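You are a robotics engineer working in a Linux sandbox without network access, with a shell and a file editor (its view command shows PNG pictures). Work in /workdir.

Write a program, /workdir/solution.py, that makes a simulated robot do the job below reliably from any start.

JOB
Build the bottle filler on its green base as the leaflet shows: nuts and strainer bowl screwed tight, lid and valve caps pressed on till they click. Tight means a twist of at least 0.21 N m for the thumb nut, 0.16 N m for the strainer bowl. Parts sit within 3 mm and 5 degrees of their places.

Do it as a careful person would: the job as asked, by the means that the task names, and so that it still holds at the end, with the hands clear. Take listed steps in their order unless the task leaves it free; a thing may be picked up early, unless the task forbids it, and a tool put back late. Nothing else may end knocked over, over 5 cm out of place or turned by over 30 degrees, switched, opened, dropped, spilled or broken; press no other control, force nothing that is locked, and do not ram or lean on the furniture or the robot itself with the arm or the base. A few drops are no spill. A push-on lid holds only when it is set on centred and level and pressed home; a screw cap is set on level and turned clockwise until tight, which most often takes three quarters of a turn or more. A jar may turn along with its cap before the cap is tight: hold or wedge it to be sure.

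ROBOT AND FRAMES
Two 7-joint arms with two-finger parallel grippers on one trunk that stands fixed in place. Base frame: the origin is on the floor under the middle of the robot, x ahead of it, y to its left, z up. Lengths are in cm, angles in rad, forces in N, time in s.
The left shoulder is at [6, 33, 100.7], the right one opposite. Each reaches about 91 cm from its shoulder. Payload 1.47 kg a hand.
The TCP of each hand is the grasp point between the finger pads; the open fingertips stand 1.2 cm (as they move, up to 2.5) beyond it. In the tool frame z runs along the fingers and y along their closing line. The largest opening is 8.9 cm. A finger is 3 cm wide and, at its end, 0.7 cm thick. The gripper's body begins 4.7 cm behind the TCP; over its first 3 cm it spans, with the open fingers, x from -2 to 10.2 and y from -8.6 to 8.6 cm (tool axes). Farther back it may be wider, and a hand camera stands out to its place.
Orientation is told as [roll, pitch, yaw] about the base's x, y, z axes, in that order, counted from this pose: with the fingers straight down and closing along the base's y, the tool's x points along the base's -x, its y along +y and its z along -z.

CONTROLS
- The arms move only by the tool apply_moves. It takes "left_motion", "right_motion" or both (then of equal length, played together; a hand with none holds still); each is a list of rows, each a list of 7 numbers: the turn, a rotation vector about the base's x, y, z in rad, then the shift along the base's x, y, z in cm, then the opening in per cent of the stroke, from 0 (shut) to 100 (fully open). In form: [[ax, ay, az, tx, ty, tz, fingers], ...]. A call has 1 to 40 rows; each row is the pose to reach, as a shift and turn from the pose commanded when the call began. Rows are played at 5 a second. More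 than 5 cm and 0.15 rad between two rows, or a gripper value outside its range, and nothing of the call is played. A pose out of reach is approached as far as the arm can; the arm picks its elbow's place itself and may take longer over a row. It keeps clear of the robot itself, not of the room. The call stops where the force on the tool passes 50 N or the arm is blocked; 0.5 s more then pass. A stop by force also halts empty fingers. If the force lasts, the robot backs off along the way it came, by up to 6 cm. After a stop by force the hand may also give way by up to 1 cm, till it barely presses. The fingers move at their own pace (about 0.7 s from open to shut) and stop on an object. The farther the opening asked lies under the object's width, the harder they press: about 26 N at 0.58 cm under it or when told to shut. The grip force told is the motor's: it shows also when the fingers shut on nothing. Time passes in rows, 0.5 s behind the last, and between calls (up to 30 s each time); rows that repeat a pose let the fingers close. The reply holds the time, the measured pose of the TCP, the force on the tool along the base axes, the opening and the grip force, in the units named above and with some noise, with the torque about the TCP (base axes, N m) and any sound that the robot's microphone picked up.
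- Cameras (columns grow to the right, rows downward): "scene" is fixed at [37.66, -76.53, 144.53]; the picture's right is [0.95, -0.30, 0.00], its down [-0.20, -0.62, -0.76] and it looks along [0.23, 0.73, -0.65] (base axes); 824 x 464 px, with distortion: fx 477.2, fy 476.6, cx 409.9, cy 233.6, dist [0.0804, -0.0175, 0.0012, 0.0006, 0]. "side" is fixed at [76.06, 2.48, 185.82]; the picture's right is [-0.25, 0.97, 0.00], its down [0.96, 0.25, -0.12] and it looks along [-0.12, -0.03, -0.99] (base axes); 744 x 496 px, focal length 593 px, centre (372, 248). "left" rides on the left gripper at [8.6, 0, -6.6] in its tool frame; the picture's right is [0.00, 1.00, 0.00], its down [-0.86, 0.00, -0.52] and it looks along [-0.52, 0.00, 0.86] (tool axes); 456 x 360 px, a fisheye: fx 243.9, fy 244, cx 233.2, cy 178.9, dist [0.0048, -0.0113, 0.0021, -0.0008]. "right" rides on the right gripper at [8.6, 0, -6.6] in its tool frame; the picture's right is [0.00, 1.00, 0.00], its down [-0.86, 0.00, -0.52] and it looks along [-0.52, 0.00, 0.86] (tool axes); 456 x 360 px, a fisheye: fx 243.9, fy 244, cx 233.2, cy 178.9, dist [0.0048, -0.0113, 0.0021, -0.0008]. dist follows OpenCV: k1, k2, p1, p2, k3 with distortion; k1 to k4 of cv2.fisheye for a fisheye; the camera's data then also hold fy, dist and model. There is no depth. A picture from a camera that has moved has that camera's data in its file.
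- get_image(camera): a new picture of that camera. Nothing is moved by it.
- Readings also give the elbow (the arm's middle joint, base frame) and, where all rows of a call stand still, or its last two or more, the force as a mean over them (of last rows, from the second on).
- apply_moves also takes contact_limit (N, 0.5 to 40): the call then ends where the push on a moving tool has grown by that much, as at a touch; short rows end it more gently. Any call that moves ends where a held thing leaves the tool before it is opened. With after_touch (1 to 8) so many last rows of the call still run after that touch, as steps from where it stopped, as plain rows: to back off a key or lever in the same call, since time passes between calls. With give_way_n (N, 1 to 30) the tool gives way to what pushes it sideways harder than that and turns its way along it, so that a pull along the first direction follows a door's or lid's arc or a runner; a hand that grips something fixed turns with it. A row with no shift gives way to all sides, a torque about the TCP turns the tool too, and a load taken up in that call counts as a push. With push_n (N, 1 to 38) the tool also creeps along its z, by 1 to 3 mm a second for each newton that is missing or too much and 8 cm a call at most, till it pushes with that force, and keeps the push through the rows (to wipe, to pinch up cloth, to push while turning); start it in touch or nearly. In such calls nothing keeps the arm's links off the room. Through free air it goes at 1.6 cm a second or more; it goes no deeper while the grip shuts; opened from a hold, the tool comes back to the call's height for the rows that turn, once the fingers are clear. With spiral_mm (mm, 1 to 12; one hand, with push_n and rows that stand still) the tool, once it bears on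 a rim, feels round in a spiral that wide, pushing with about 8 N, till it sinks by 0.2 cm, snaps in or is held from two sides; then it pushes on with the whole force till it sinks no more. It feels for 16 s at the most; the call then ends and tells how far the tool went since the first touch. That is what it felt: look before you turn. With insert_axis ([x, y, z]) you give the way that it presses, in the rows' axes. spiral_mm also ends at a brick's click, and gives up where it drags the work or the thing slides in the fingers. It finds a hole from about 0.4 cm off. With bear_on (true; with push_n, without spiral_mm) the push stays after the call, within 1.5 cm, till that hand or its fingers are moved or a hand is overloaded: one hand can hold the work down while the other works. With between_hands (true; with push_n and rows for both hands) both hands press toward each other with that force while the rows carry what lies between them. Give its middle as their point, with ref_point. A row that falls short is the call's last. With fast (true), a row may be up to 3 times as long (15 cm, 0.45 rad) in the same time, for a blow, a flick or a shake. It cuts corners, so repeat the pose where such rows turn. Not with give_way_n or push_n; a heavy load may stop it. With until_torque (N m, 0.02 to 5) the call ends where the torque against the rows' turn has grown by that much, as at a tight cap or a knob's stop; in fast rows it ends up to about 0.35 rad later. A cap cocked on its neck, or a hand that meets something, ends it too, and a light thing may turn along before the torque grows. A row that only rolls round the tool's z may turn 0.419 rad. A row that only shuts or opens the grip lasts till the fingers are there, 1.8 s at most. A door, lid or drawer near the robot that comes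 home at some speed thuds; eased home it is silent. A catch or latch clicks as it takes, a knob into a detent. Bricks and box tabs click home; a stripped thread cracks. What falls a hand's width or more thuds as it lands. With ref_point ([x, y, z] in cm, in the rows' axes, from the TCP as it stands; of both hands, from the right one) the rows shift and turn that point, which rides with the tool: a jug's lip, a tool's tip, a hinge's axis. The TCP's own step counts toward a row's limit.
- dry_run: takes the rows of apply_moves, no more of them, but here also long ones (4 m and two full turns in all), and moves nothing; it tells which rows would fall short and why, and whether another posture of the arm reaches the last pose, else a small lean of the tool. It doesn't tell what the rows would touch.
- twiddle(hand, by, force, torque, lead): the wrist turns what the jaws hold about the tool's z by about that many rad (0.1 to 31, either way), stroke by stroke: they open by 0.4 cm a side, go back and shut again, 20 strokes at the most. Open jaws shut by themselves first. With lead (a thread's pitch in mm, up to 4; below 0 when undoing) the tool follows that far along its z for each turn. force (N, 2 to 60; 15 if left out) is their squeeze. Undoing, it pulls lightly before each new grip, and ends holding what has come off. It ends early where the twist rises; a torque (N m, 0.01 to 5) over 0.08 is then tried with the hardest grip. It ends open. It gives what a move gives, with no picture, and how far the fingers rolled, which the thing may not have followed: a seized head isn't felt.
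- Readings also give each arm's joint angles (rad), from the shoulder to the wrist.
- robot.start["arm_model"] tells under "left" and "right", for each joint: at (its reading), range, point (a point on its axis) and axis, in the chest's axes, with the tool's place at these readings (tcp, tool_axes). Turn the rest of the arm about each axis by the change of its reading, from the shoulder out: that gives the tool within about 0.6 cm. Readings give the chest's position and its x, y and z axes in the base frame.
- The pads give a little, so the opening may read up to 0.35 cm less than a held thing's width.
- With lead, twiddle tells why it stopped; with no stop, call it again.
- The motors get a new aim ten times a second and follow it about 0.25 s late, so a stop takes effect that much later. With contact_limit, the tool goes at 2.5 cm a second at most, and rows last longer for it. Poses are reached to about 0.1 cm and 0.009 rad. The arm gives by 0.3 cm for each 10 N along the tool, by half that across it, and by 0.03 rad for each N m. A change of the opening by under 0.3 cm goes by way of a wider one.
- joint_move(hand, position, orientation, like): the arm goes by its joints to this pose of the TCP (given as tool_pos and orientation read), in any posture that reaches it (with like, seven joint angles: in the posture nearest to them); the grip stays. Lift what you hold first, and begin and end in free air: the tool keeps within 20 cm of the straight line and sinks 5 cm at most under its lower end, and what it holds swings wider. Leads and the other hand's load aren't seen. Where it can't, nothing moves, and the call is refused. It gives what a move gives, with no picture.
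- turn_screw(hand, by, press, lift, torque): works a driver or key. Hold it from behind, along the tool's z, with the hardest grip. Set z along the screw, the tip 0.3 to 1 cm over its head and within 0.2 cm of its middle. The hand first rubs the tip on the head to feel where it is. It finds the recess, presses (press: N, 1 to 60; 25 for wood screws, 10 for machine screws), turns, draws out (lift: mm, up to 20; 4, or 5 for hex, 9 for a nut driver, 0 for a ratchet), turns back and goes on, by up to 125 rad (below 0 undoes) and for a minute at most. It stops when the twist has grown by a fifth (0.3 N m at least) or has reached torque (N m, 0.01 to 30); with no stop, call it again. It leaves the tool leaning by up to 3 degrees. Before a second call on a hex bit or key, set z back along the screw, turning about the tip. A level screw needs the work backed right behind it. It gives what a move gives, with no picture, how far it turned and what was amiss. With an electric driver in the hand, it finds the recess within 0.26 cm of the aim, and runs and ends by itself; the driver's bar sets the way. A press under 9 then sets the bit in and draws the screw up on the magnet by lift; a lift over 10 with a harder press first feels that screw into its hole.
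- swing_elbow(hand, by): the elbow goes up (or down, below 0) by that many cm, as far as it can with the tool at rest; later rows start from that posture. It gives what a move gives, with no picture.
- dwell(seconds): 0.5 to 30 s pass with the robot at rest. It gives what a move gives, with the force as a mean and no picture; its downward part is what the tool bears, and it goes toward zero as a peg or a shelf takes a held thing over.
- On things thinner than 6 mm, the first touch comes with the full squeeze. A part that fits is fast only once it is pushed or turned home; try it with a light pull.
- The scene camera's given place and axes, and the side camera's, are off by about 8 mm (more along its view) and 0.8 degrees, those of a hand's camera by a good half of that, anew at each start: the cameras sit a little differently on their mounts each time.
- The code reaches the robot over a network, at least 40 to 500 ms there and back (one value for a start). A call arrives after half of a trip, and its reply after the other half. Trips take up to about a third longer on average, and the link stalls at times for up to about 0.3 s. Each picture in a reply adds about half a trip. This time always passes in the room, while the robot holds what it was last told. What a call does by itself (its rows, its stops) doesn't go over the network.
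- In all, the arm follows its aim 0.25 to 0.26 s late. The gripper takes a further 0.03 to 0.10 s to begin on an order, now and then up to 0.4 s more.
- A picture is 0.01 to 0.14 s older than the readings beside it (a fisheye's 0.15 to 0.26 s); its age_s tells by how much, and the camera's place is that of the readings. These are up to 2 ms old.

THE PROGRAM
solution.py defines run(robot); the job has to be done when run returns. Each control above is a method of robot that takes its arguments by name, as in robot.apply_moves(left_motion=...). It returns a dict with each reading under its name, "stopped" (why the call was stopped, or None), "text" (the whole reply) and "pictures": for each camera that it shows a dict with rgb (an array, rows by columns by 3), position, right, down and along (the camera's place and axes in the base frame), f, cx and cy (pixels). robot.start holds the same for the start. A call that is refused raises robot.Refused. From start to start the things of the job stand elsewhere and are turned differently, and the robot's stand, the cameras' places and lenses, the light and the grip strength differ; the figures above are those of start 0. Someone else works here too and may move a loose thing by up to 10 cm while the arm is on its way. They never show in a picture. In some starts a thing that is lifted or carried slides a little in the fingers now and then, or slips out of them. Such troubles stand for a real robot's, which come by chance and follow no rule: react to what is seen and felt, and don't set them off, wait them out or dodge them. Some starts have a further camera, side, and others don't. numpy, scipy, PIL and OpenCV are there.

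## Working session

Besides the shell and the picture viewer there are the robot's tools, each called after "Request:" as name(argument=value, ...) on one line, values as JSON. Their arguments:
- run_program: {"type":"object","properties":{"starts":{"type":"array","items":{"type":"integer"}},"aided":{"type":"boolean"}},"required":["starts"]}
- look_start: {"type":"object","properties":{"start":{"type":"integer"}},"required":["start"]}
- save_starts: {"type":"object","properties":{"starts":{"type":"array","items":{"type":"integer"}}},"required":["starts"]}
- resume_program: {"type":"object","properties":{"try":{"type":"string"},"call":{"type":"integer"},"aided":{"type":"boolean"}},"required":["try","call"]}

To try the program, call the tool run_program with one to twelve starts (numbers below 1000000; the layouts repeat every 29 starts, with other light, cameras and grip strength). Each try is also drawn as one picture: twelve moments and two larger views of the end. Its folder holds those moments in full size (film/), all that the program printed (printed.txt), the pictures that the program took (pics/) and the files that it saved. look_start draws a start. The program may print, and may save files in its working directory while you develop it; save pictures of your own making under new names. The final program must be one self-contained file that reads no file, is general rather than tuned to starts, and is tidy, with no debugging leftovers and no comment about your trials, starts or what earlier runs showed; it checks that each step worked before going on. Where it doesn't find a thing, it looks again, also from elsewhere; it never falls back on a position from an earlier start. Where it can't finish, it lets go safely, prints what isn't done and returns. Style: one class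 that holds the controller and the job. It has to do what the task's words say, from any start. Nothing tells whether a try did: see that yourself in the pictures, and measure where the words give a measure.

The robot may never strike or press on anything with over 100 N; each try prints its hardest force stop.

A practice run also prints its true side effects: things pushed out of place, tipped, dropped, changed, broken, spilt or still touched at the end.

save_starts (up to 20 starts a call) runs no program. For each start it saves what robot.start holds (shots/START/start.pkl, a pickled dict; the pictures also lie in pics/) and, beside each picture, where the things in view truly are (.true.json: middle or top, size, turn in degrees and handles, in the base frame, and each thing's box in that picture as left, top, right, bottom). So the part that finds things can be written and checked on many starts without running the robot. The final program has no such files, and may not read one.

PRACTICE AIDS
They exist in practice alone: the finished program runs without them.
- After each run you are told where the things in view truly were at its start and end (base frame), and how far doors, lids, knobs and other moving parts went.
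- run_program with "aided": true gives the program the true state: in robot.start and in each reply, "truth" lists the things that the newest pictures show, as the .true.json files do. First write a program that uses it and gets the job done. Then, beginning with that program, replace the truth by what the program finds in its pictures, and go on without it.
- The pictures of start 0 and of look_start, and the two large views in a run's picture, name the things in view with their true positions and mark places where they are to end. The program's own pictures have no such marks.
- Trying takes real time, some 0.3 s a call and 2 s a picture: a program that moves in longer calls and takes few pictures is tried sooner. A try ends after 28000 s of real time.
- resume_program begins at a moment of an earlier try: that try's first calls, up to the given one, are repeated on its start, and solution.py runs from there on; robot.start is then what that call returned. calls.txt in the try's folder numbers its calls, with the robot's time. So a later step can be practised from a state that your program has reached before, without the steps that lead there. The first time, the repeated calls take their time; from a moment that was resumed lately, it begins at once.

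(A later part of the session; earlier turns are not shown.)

View /workdir/v/a.png

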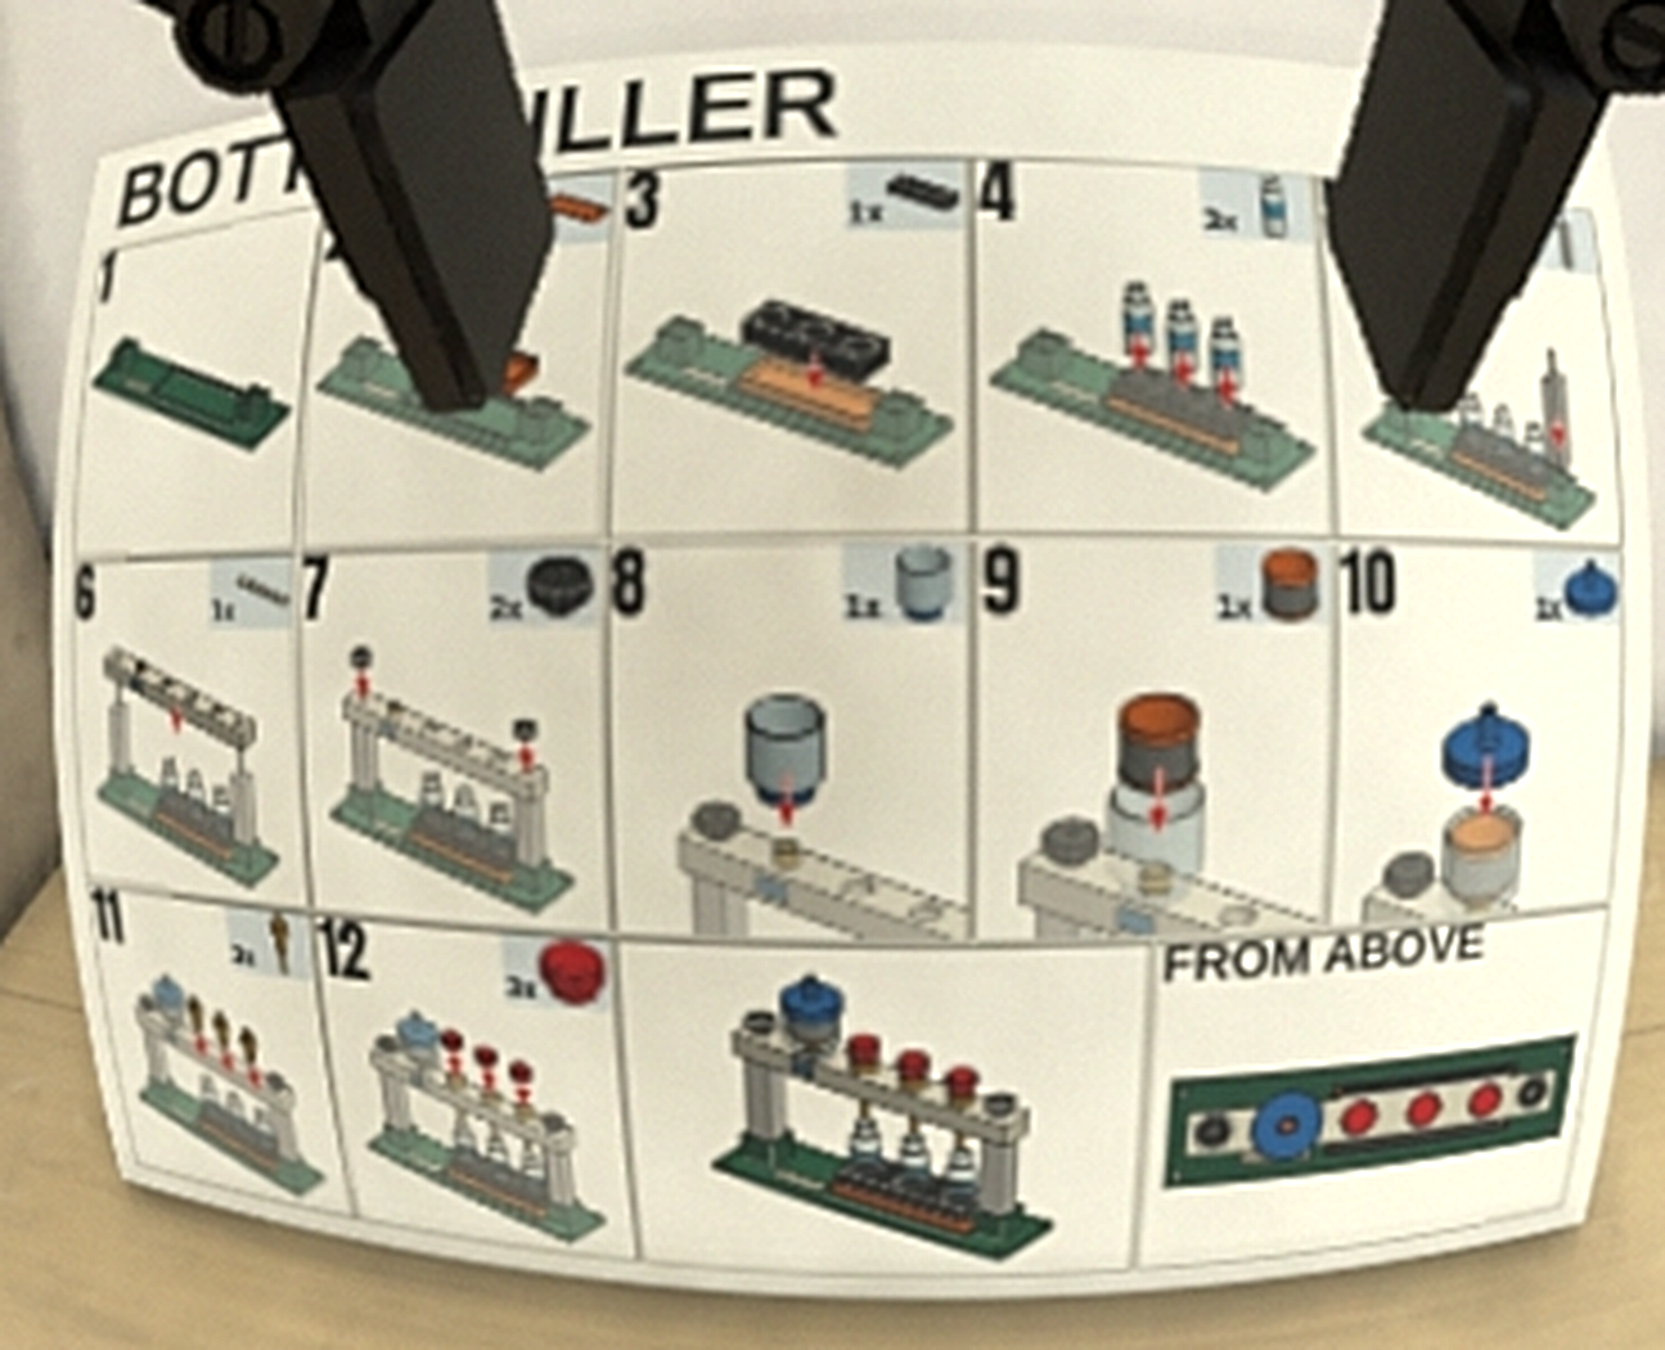

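View /workdir/v/b.png

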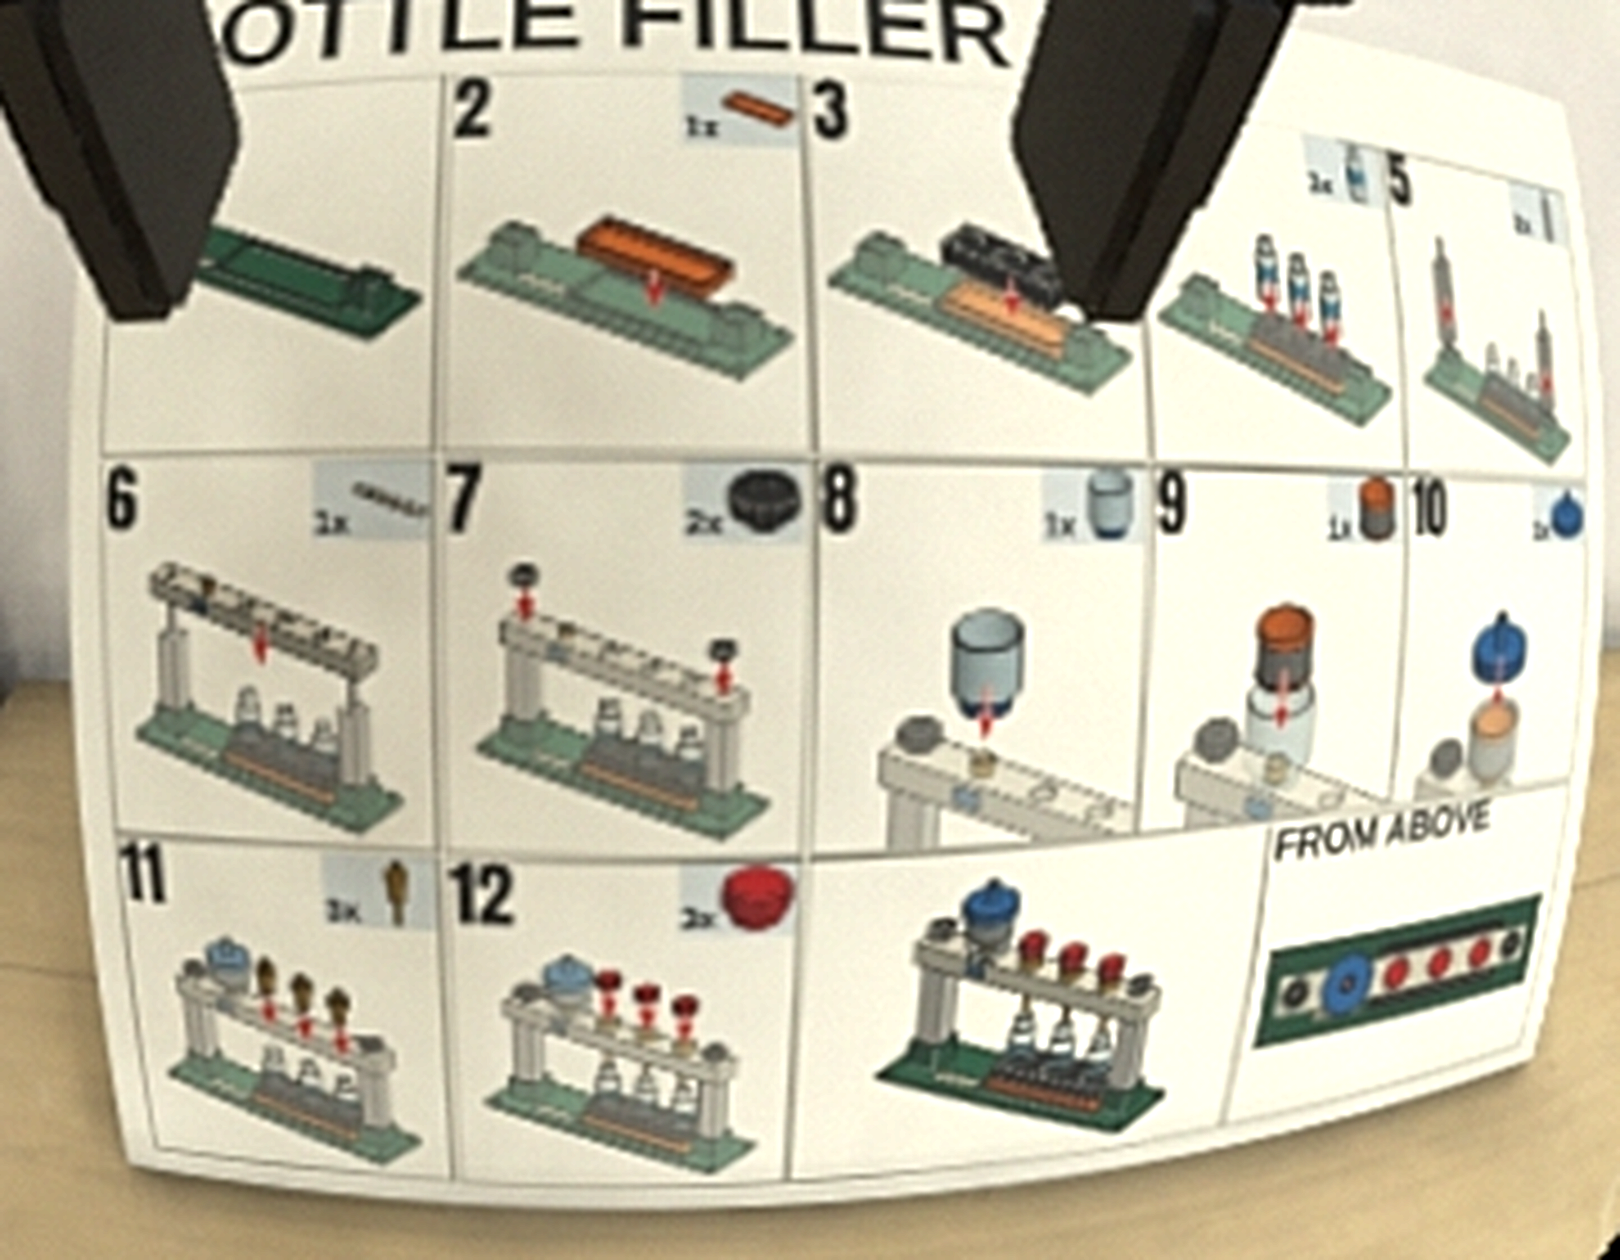

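```bash
cd /workdir; cat > lib0.py <<'E'
import numpy as np, cv2, pickle
from scipy.spatial.transform import Rotation as Rot
R0=np.diag([-1.,1,-1])
def ori(yaw=0,pitch=0,roll=0):
    return Rot.from_euler('xyz',[roll,pitch,yaw],degrees=True).as_matrix()@R0
class B:
    def __init__(s,robot):
        s.r=robot; s.last=robot.start; s.g={}
        for h in('left','right'):
            s.g[h]=100
    def pose(s,h):
        return np.array(s.last[h+'_tool_pos'],float),Rot.from_euler('xyz',s.last[h+'_orientation']).as_matrix()@R0
    def go(s,h,p=None,R=None,g=None,step=4.5,rstep=0.14,hold=1,**kw):
        p0,Q=s.pose(h); p=p0 if p is None else np.array(p,float); R=Q if R is None else R
        if g is not None: s.g[h]=g
        rv=Rot.from_matrix(R@Q.T).as_rotvec(); d=p-p0
        n=int(max(1,np.ceil(np.linalg.norm(d)/step),np.ceil(np.linalg.norm(rv)/rstep)))
        rows=[[*(rv*k/n),*(d*k/n),s.g[h]] for k in range(1,n+1)]
        rows+=[rows[-1]]*hold
        return s.rows(h,rows,**kw)
    def rows(s,h,rows,**kw):
        s.last=s.r.apply_moves(**{h+'_motion':[[float(x) for x in r] for r in rows]},**kw)
        if s.last['stopped']: print('STOP',s.last['stopped'])
        s.extra()
        return s.last
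    def extra(s):
        for l in s.last['text'].split('\n'):
            if not l.startswith(('left_','right_','chest','time_s')): print('   >',l)
    def show(s,h,tag=''):
        L=s.last;print(tag,L['time_s'],L[h+'_tool_pos'],L[h+'_orientation'],'F',L[h+'_wrist_force'],'T',L[h+'_torque'],'w',L[h+'_grip_width'],L[h+'_finger_force'],'q',L[h+'_joint angles'])
    def look(s,h,target,dist,yaw=0,pitch=0):
        R=ori(yaw,pitch); al=R@np.array([-.5175,0,.8557])
        c=np.array(target)-al*dist; p=c-R@np.array([8.6,0,-6.6])
        s.go(h,p,R,hold=1); s.show(h,'look %s'%np.round(p,2))
        return s.r.get_image(camera=h)
    def jm(s,h,p,yaw,like):
        s.last=s.r.joint_move(hand=h,position=[float(v) for v in p],orientation=[0,0,float(np.radians(yaw))],like=like); s.extra(); s.show(h,'jm')
E
cat > e1.py <<'E'
def run(robot):
    b=B(robot)
    b.jm('right',[55,-35,102],90,[0,0,0,1.7,0,1.7,0])
    b.jm('left',[55,35,102],90,[0,0,0,1.7,0,1.7,0])
    names=set()
    def L(h,t,d,yaw,pitch=0):
        r=b.look(h,t,d,yaw,pitch)
        for t in r['truth']:
            if t['name'] not in names: names.add(t['name']); print(t)
    h='left'
    L(h,[60,33,75],28,90,15)
    for k in range(3):
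        b.last=robot.dwell(seconds=0.5); b.show(h,'dwell')
    L(h,[57,33,75],16,90,15)
    L(h,[65.6,33,76],16,90,15)
    L(h,[73.4,37.7,78],16,90,-25)
    b.go(h,[70,20,100],ori(90))
    L(h,[70,13,75],16,90,15)
    L(h,[70,0,75],16,90,15)
    L(h,[70,-13,75],16,90,15)
    L(h,[79.7,15,75],14,90,0)
    L(h,[57,8,77],14,90,15)
    L(h,[58,-8,77],14,90,15)
    b.go(h,[60,0,100],ori(180))
    L(h,[57,6,76],14,180,0)
    L(h,[70,13,75],15,180,0)
    L(h,[70,0,75],15,180,0)
    b.go(h,[55,35,102],ori(180))
    h='right'
    L(h,[65,-32,76],32,90,15)
    L(h,[57,-24,77],15,90,15)
    L(h,[56,-33,76],15,90,0)
    L(h,[60,-45,76],15,90,0)
    L(h,[65,-32,76],14,90,0)
    b.go(h,[65,-40,100],ori(90))
    L(h,[73,-37,82],14,90,15)
    b.go(h,[73,-30,102],ori(90))
    L(h,[73,-25,88],16,90,15)
    b.go(h,[65,-38,102],ori(20))
    L(h,[73,-38,81],17,20,-25)
    b.go(h,[65,-38,102],ori(20))
    L(h,[73,-25,85],22,20,-25)
    b.go(h,[55,-35,102],ori(90))
E
cat lib0.py e1.py > solution.py
```

```text
(no output)
```

Request:
run_program(starts=[4], aided=true)

```text
start 4: the program ran to its end; ended at 81 s after 57 calls; force stops 0; side effects: none; picture: runs/005_start4/film.png
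truly, at the start (base frame, cm): drip pan middle [56.6, 33.3, 74.9], turned -95.0 degrees; bottle nest middle [65.6, 33.0, 75.4], turned -85.0 degrees; sample bottle middle [73.4, 37.7, 78.1], turned -123.0 degrees; sample bottle middle [78.8, 23.7, 78.1], turned -103.0 degrees; sample bottle middle [73.6, 22.9, 78.1], turned -96.0 degrees; filler column middle [73.0, -22.5, 83.1], turned -90.0 degrees; filler column middle [73.0, -27.7, 83.1], turned -90.0 degrees; manifold middle [57.7, -2.7, 75.9], turned -85.0 degrees; filling spout middle [73.0, -32.7, 79.3], turned -90.0 degrees; filling spout middle [73.0, -37.5, 79.3], turned -90.0 degrees; filling spout middle [73.0, -42.3, 79.3], turned -90.0 degrees; strainer middle [55.8, -33.0, 75.9], turned -91.0 degrees; thumb nut middle [79.7, 15.0, 74.8], turned -89.0 degrees; thumb nut middle [79.1, -9.7, 74.8], turned -122.0 degrees; valve cap middle [65.4, -25.2, 75.0], turned -100.0 degrees; valve cap middle [65.8, -32.1, 75.0], turned -73.0 degrees
truly, at the end (base frame, cm): drip pan middle [56.6, 33.3, 74.9], turned -95.0 degrees; bottle nest middle [65.6, 33.0, 75.4], turned -85.0 degrees; sample bottle middle [73.4, 37.7, 78.1], turned -123.0 degrees; sample bottle middle [78.8, 23.7, 78.1], turned -103.0 degrees; sample bottle middle [73.6, 22.9, 78.1], turned -96.0 degrees; filler column middle [73.0, -22.5, 83.1], turned -90.0 degrees; filler column middle [73.0, -27.7, 83.1], turned -90.0 degrees; manifold middle [57.7, -2.7, 75.9], turned -85.0 degrees; filling spout middle [73.0, -32.7, 79.3], turned -90.0 degrees; filling spout middle [73.0, -37.5, 79.3], turned -90.0 degrees; filling spout middle [73.0, -42.3, 79.3], turned -90.0 degrees; strainer middle [55.8, -33.0, 75.9], turned -91.0 degrees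; thumb nut middle [79.7, 15.0, 74.8], turned -89.0 degrees; thumb nut middle [79.1, -9.7, 74.8], turned -122.0 degrees; valve cap middle [65.4, -25.2, 75.0], turned -100.0 degrees; valve cap middle [65.8, -32.1, 75.0], turned -73.0 degrees
64.76, -34.28, 98.04] [0.003, 0.258, 1.573] F [0.0, -0.7, 0.6] T [0.0, 0.03, 0.01] w 8.86 0.1 q [0.7, 0.539, -0.834, 1.48, 0.138, 1.269, 1.475]
   > right joints allow a turn about the tool's z of: [1.745, -5.236]
look [ 57.   -21.58  82.81] 53.5 [57.43, -21.52, 82.96] [0.002, 0.265, 1.572] F [-0.4, -0.4, 0.2] T [0.0, 0.01, 0.0] w 8.86 0.0 q [1.002, 0.553, -0.775, 1.909, 0.157, 0.904, 1.758]
   > right joints allow a turn about the tool's z of: [2.094, -4.712]
look [ 56.   -32.16  82.24] 55.5 [55.92, -31.98, 82.23] [-0.004, 0.005, 1.567] F [0.0, 0.2, 0.1] T [0.05, 0.01, 0.01] w 8.86 0.0 q [0.709, 0.389, -0.716, 2.101, 0.358, 0.77, 1.342]
   > right joints allow a turn about the tool's z of: [2.269, -5.061]
look [ 60.   -44.16  82.24] 57.6 [60.09, -44.31, 82.05] [0.004, -0.005, 1.571] F [-1.3, 0.5, -0.2] T [-0.02, 0.02, 0.0] w 8.86 0.1 q [0.387, 0.562, -0.672, 1.859, 0.45, 0.881, 1.065]
   > right joints allow a turn about the tool's z of: [1.92, -5.236]
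look [ 65.   -30.64  81.38] 59.8 [64.86, -30.81, 81.35] [-0.002, 0.0, 1.571] F [0.0, 0.4, 0.3] T [0.01, 0.06, 0.0] w 8.86 0.0 q [0.55, 0.674, -0.62, 1.691, 0.469, 0.929, 1.316]
   > right joints allow a turn about the tool's z of: [2.094, -4.538]
   > right joints allow a turn about the tool's z of: [1.745, -4.887]
look [ 73.   -34.3   86.85] 64.0 [72.84, -33.98, 86.93] [-0.002, 0.262, 1.569] F [0.2, -0.2, 0.0] T [0.0, 0.03, 0.02] w 8.86 0.0 q [0.471, 0.923, -0.695, 1.154, 0.293, 1.208, 1.471]
   > right joints allow a turn about the tool's z of: [0.0, 0.0]
   > right joints allow a turn about the tool's z of: [1.396, -4.887]
look [ 73.   -22.86  94.77] 68.4 [73.25, -22.8, 94.84] [0.004, 0.26, 1.573] F [-0.3, -0.1, 0.0] T [0.01, 0.01, -0.01] w 8.86 0.1 q [0.424, 1.019, -0.557, 0.635, 0.208, 1.593, 1.672]
   > right joints allow a turn about the tool's z of: [0.698, -5.76]
   > right joints allow a turn about the tool's z of: [1.047, -6.283]
look [ 69.68 -39.21  88.12] 73.2 [69.74, -39.19, 87.79] [-0.002, -0.429, 0.352] F [-0.1, 0.5, -0.1] T [-0.06, 0.02, -0.03] w 8.86 0.0 q [0.384, 0.525, -0.592, 1.81, 0.84, 0.639, 2.073]
   > right joints allow a turn about the tool's z of: [0.698, -5.76]
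   > right joints allow a turn about the tool's z of: [0.873, -5.76]
look [ 65.77 -27.63  94.9 ] 77.2 [65.71, -27.76, 94.88] [-0.002, -0.436, 0.355] F [-0.3, -0.5, 0.0] T [-0.03, 0.0, 0.01] w 8.86 0.0 q [0.756, 0.264, -0.733, 1.99, 0.539, 0.588, 2.468]
   > right joints allow a turn about the tool's z of: [1.571, -4.538]
```

```bash
cd /workdir; head -50 runs/005_start4/printed.txt | cut -c1-260; grep "^{" runs/005_start4/printed.txt; cat > mont.py <<'E'
import cv2,glob,numpy as np,sys
def mont(fs,out,cols=4,s=1,crop=None,gain=1.3):
    ims=[]
    for f in fs:
        im=cv2.imread(f)
        if crop: im=im[crop[1]:crop[3],crop[0]:crop[2]]
        im=cv2.resize(im,None,fx=s,fy=s,interpolation=cv2.INTER_CUBIC)
        im=np.clip(im*float(gain),0,255).astype(np.uint8)
        cv2.putText(im,f.split('/')[-1][:-4],(5,15),0,0.5,(0,255,255),1)
        ims.append(im)
    while len(ims)%cols: ims.append(ims[0]*0)
    cv2.imwrite(out,np.vstack([np.hstack(ims[i:i+cols]) for i in range(0,len(ims),cols)]))
E
python3 - <<'E'
from mont import *
mont(sorted(glob.glob('runs/005_start4/pics/*left.png'))[1:],'v/a.png',4)
mont(sorted(glob.glob('runs/005_start4/pics/*right.png'))[1:],'v/b.png',3,1.3)
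E
```

```text
jm 5.4 [55.04, -34.98, 101.95] [-0.002, 0.0, 1.57] F [0.1, -0.1, 0.3] T [-0.04, 0.0, 0.03] w 8.86 0.0 q [0.841, 0.068, -0.908, 1.84, 0.054, 1.26, 1.489]
jm 8.9 [54.97, 34.99, 102.0] [-0.002, 0.0, 1.572] F [-0.8, -1.3, -0.7] T [0.02, 0.03, 0.0] w 8.89 0.1 q [-1.346, 0.183, 1.396, 1.84, -0.188, 1.274, -1.466]
   > left joints allow a turn about the tool's z of: [2.094, -4.712]
look [60.   31.8  93.29] 10.4 [59.99, 31.6, 93.38] [-0.002, 0.258, 1.569] F [0.3, 0.6, -0.1] T [0.02, 0.0, 0.02] w 8.89 0.0 q [-1.049, 0.559, 1.171, 1.805, -0.284, 1.098, -1.386]
{'name': 'drip pan', 'centre': [56.6, 33.3, 74.9], 'size': [15.6, 5.6, 1.8], 'yaw': -95.0, 'tilt': 0, 'foot_top_z': [74.0, 75.8]}
{'name': 'bottle nest', 'centre': [65.6, 33.0, 75.4], 'size': [14.8, 4.8, 2.8], 'yaw': -85.0, 'tilt': 0, 'foot_top_z': [74.0, 76.8]}
{'name': 'sample bottle', 'centre': [73.4, 37.7, 78.1], 'size': [3.0, 3.0, 8.2], 'yaw': -123.0, 'tilt': 0, 'foot_top_z': [74.0, 82.2]}
{'name': 'filler column', 'centre': [73.0, -22.5, 83.1], 'size': [2.5, 2.5, 17.0], 'yaw': -90.0, 'tilt': 0, 'foot_top_z': [74.6, 91.6]}
{'name': 'manifold', 'centre': [57.7, -2.7, 75.9], 'size': [31.0, 3.6, 3.8], 'yaw': -85.0, 'tilt': 0, 'foot_top_z': [74.0, 77.8]}
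{'name': 'filling spout', 'centre': [73.0, -32.7, 79.3], 'size': [2.6, 2.6, 8.6], 'yaw': -90.0, 'tilt': 0, 'foot_top_z': [75.0, 83.6]}
{'name': 'strainer', 'centre': [55.8, -33.0, 75.9], 'size': [4.4, 4.4, 3.8], 'yaw': -91.0, 'tilt': 0, 'foot_top_z': [74.0, 77.8]}
{'name': 'thumb nut', 'centre': [79.7, 15.0, 74.8], 'size': [3.1, 3.1, 1.7], 'yaw': -89.0, 'tilt': 0, 'foot_top_z': [74.0, 75.7]}
{'name': 'valve cap', 'centre': [65.4, -25.2, 75.0], 'size': [3.0, 3.0, 2.0], 'yaw': -100.0, 'tilt': 0, 'foot_top_z': [74.0, 76.0]}
dwell 12.0 [59.98, 31.57, 93.41] [-0.003, 0.258, 1.569] F [0.4, 0.0, -0.9] T [0.01, 0.02, 0.02] w 8.89 0.0 q [-1.049, 0.559, 1.173, 1.806, -0.284, 1.096, -1.386]
dwell 13.2 [59.98, 31.56, 93.41] [-0.003, 0.258, 1.569] F [0.1, -0.4, -0.4] T [-0.01, -0.01, -0.01] w 8.89 0.0 q [-1.049, 0.559, 1.173, 1.806, -0.284, 1.096, -1.386]
dwell 14.5 [59.98, 31.57, 93.41] [-0.003, 0.258, 1.569] F [-0.4, -0.2, 0.1] T [0.01, 0.0, 0.02] w 8.89 0.0 q [-1.049, 0.559, 1.173, 1.806, -0.284, 1.096, -1.386]
   > left joints allow a turn about the tool's z of: [1.92, -5.061]
look [57.   35.14 81.77] 16.1 [56.91, 35.58, 81.24] [0.005, 0.264, 1.57] F [-0.2, 0.0, -1.2] T [0.0, -0.02, 0.03] w 8.89 0.0 q [-1.087, 0.672, 1.033, 2.021, -0.419, 0.831, -1.426]
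   > left joints allow a turn about the tool's z of: [1.92, -5.061]
look [65.6  35.14 82.77] 17.9 [65.65, 35.13, 83.0] [0.003, 0.264, 1.572] F [0.6, 0.3, -0.4] T [0.0, 0.01, -0.02] w 8.89 0.0 q [-0.822, 0.84, 0.918, 1.611, -0.442, 1.014, -1.412]
   > left joints allow a turn about the tool's z of: [1.92, -4.363]
look [73.4  34.99 84.56] 20.4 [73.58, 34.78, 84.65] [-0.004, -0.431, 1.573] F [0.6, 0.2, 0.1] T [0.04, 0.02, 0.01] w 8.89 0.1 q [-0.171, 0.965, 0.531, 1.063, -0.876, 1.379, -1.136]
   > left joints allow a turn about the tool's z of: [1.92, -4.363]
   > left joints allow a turn about the tool's z of: [2.094, -4.712]
look [70.   15.14 81.77] 25.0 [69.88, 15.0, 81.93] [0.002, 0.267, 1.567] F [-0.4, -0.3, 0.3] T [0.0, -0.01, 0.02] w 8.89 0.1 q [-0.354, 0.988, 0.846, 1.344, -0.492, 1.014, -1.124]
   > left joints allow a turn about the tool's z of: [2.269, -4.363]
look [70.    2.14 81.77] 26.9 [69.83, 2.21, 81.53] [0.002, 0.256, 1.573] F [0.1, -0.7, 0.3] T [0.05, -0.02, -0.03] w 8.89 0.1 q [-0.033, 1.098, 0.778, 1.08, -0.501, 1.066, -0.977]
   > left hand out of reach, approached as far as the arm can: row 3 (row 3: the arm is stretched; short by 3.9 cm and 0.0 rad)
   > left joints allow a turn about the tool's z of: [2.094, -4.189]
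look [ 70.   -10.86  81.77] 29.0 [69.9, -7.22, 81.89] [-0.002, 0.267, 1.571] F [-0.3, 0.3, -1.0] T [-0.03, -0.02, -0.02] w 8.89 0.1 q [0.403, 1.41, 0.653, 0.302, -0.419, 1.342, -1.019]
   > left hand out of reach, approached as far as the arm can: row 3 (row 3: the arm is stretched; short by 4.4 cm and 0.052 rad)
   > left joints allow a turn about the tool's z of: [1.92, -4.189]
look [79.7  16.36 80.38] 31.2 [72.98, 1.12, 81.75] [-0.009, 0.175, 1.569] F [-0.2, -0.2, -0.2] T [-0.01, 0.0, -0.01] w 8.89 0.0 q [0.302, 1.372, 0.574, 0.351, -0.412, 1.386, -1.103]
   > left joints allow a turn about the tool's z of: [2.443, -4.712]
look [57.   10.7  81.85] 34.0 [56.67, 10.66, 81.45] [-0.003, 0.262, 1.573] F [0.1, 0.6, -0.3] T [0.0, -0.03, -0.01] w 8.89 0.2 q [-0.457, 0.625, 0.867, 1.977, -0.346, 0.674, -1.016]
   > left joints allow a turn about the tool's z of: [2.618, -4.363]
look [58.   -5.3  81.85] 36.1 [58.1, -5.19, 82.04] [0.006, 0.262, 1.569] F [-0.6, 0.3, 1.0] T [-0.03, -0.01, -0.01] w 8.89 0.0 q [-0.017, 0.831, 0.763, 1.574, -0.429, 0.806, -0.768]
   > left joints allow a turn about the tool's z of: [4.014, -2.443]
   > left joints allow a turn about the tool's z of: [4.189, -3.142]
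look [55.64  6.   81.38] 41.8 [55.37, 6.01, 81.0] [0.002, 0.002, 3.142] F [0.2, -0.3, -0.5] T [0.02, 0.02, 0.02] w 8.89 0.0 q [0.138, 0.538, 0.408, 1.834, -0.279, 0.826, 0.684]
   > left joints allow a turn about the tool's z of: [3.84, -2.967]
look [69.16 13.   81.24] 43.9 [68.88, 12.77, 81.24] [0.002, -0.004, 3.141] F [0.0, 0.2, 0.0] T [0.05, 0.05, 0.0] w 8.89 0.1 q [0.093, 0.855, 0.33, 1.271, -0.279, 1.063, 0.454]
   > left joints allow a turn about the tool's z of: [3.665, -2.618]
look [69.16  0.   81.24] 46.0 [69.38, -0.12, 81.35] [0.0, 0.003, -3.14] F [0.4, -0.7, -0.5] T [0.0, 0.01, -0.02] w 8.89 0.1 q [0.372, 1.155, 0.297, 0.712, -0.284, 1.3, 0.572]
   > left joints allow a turn about the tool's z of: [2.967, -2.967]
   > right joints allow a turn about the tool's z of: [1.92, -4.712]
look [ 65.   -34.31  98.13] 51.0 [64.76, -34.28, 98.04] [0.003, 0.258, 1.573] F [0.0, -0.7, 0.6] T [0.0, 0.03, 0.01] w 8.86 0.1 q [0.7, 0.539, -0.834, 1.48, 0.138, 1.269, 1.475]
   > right joints allow a turn about the tool's z of: [1.745, -5.236]
look [ 57.   -21.58  82.81] 53.5 [57.43, -21.52, 82.96] [0.002, 0.265, 1.572] F [-0.4, -0.4, 0.2] T [0.0, 0.01, 0.0] w 8.86 0.0 q [1.002, 0.553, -0.775, 1.909, 0.157, 0.904, 1.758]
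   > right joints allow a turn about the tool's z of: [2.094, -4.712]
{'name': 'drip pan', 'centre': [56.6, 33.3, 74.9], 'size': [15.6, 5.6, 1.8], 'yaw': -95.0, 'tilt': 0, 'foot_top_z': [74.0, 75.8]}
{'name': 'bottle nest', 'centre': [65.6, 33.0, 75.4], 'size': [14.8, 4.8, 2.8], 'yaw': -85.0, 'tilt': 0, 'foot_top_z': [74.0, 76.8]}
{'name': 'sample bottle', 'centre': [73.4, 37.7, 78.1], 'size': [3.0, 3.0, 8.2], 'yaw': -123.0, 'tilt': 0, 'foot_top_z': [74.0, 82.2]}
{'name': 'filler column', 'centre': [73.0, -22.5, 83.1], 'size': [2.5, 2.5, 17.0], 'yaw': -90.0, 'tilt': 0, 'foot_top_z': [74.6, 91.6]}
{'name': 'manifold', 'centre': [57.7, -2.7, 75.9], 'size': [31.0, 3.6, 3.8], 'yaw': -85.0, 'tilt': 0, 'foot_top_z': [74.0, 77.8]}
{'name': 'filling spout', 'centre': [73.0, -32.7, 79.3], 'size': [2.6, 2.6, 8.6], 'yaw': -90.0, 'tilt': 0, 'foot_top_z': [75.0, 83.6]}
{'name': 'strainer', 'centre': [55.8, -33.0, 75.9], 'size': [4.4, 4.4, 3.8], 'yaw': -91.0, 'tilt': 0, 'foot_top_z': [74.0, 77.8]}
{'name': 'thumb nut', 'centre': [79.7, 15.0, 74.8], 'size': [3.1, 3.1, 1.7], 'yaw': -89.0, 'tilt': 0, 'foot_top_z': [74.0, 75.7]}
{'name': 'valve cap', 'centre': [65.4, -25.2, 75.0], 'size': [3.0, 3.0, 2.0], 'yaw': -100.0, 'tilt': 0, 'foot_top_z': [74.0, 76.0]}
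```

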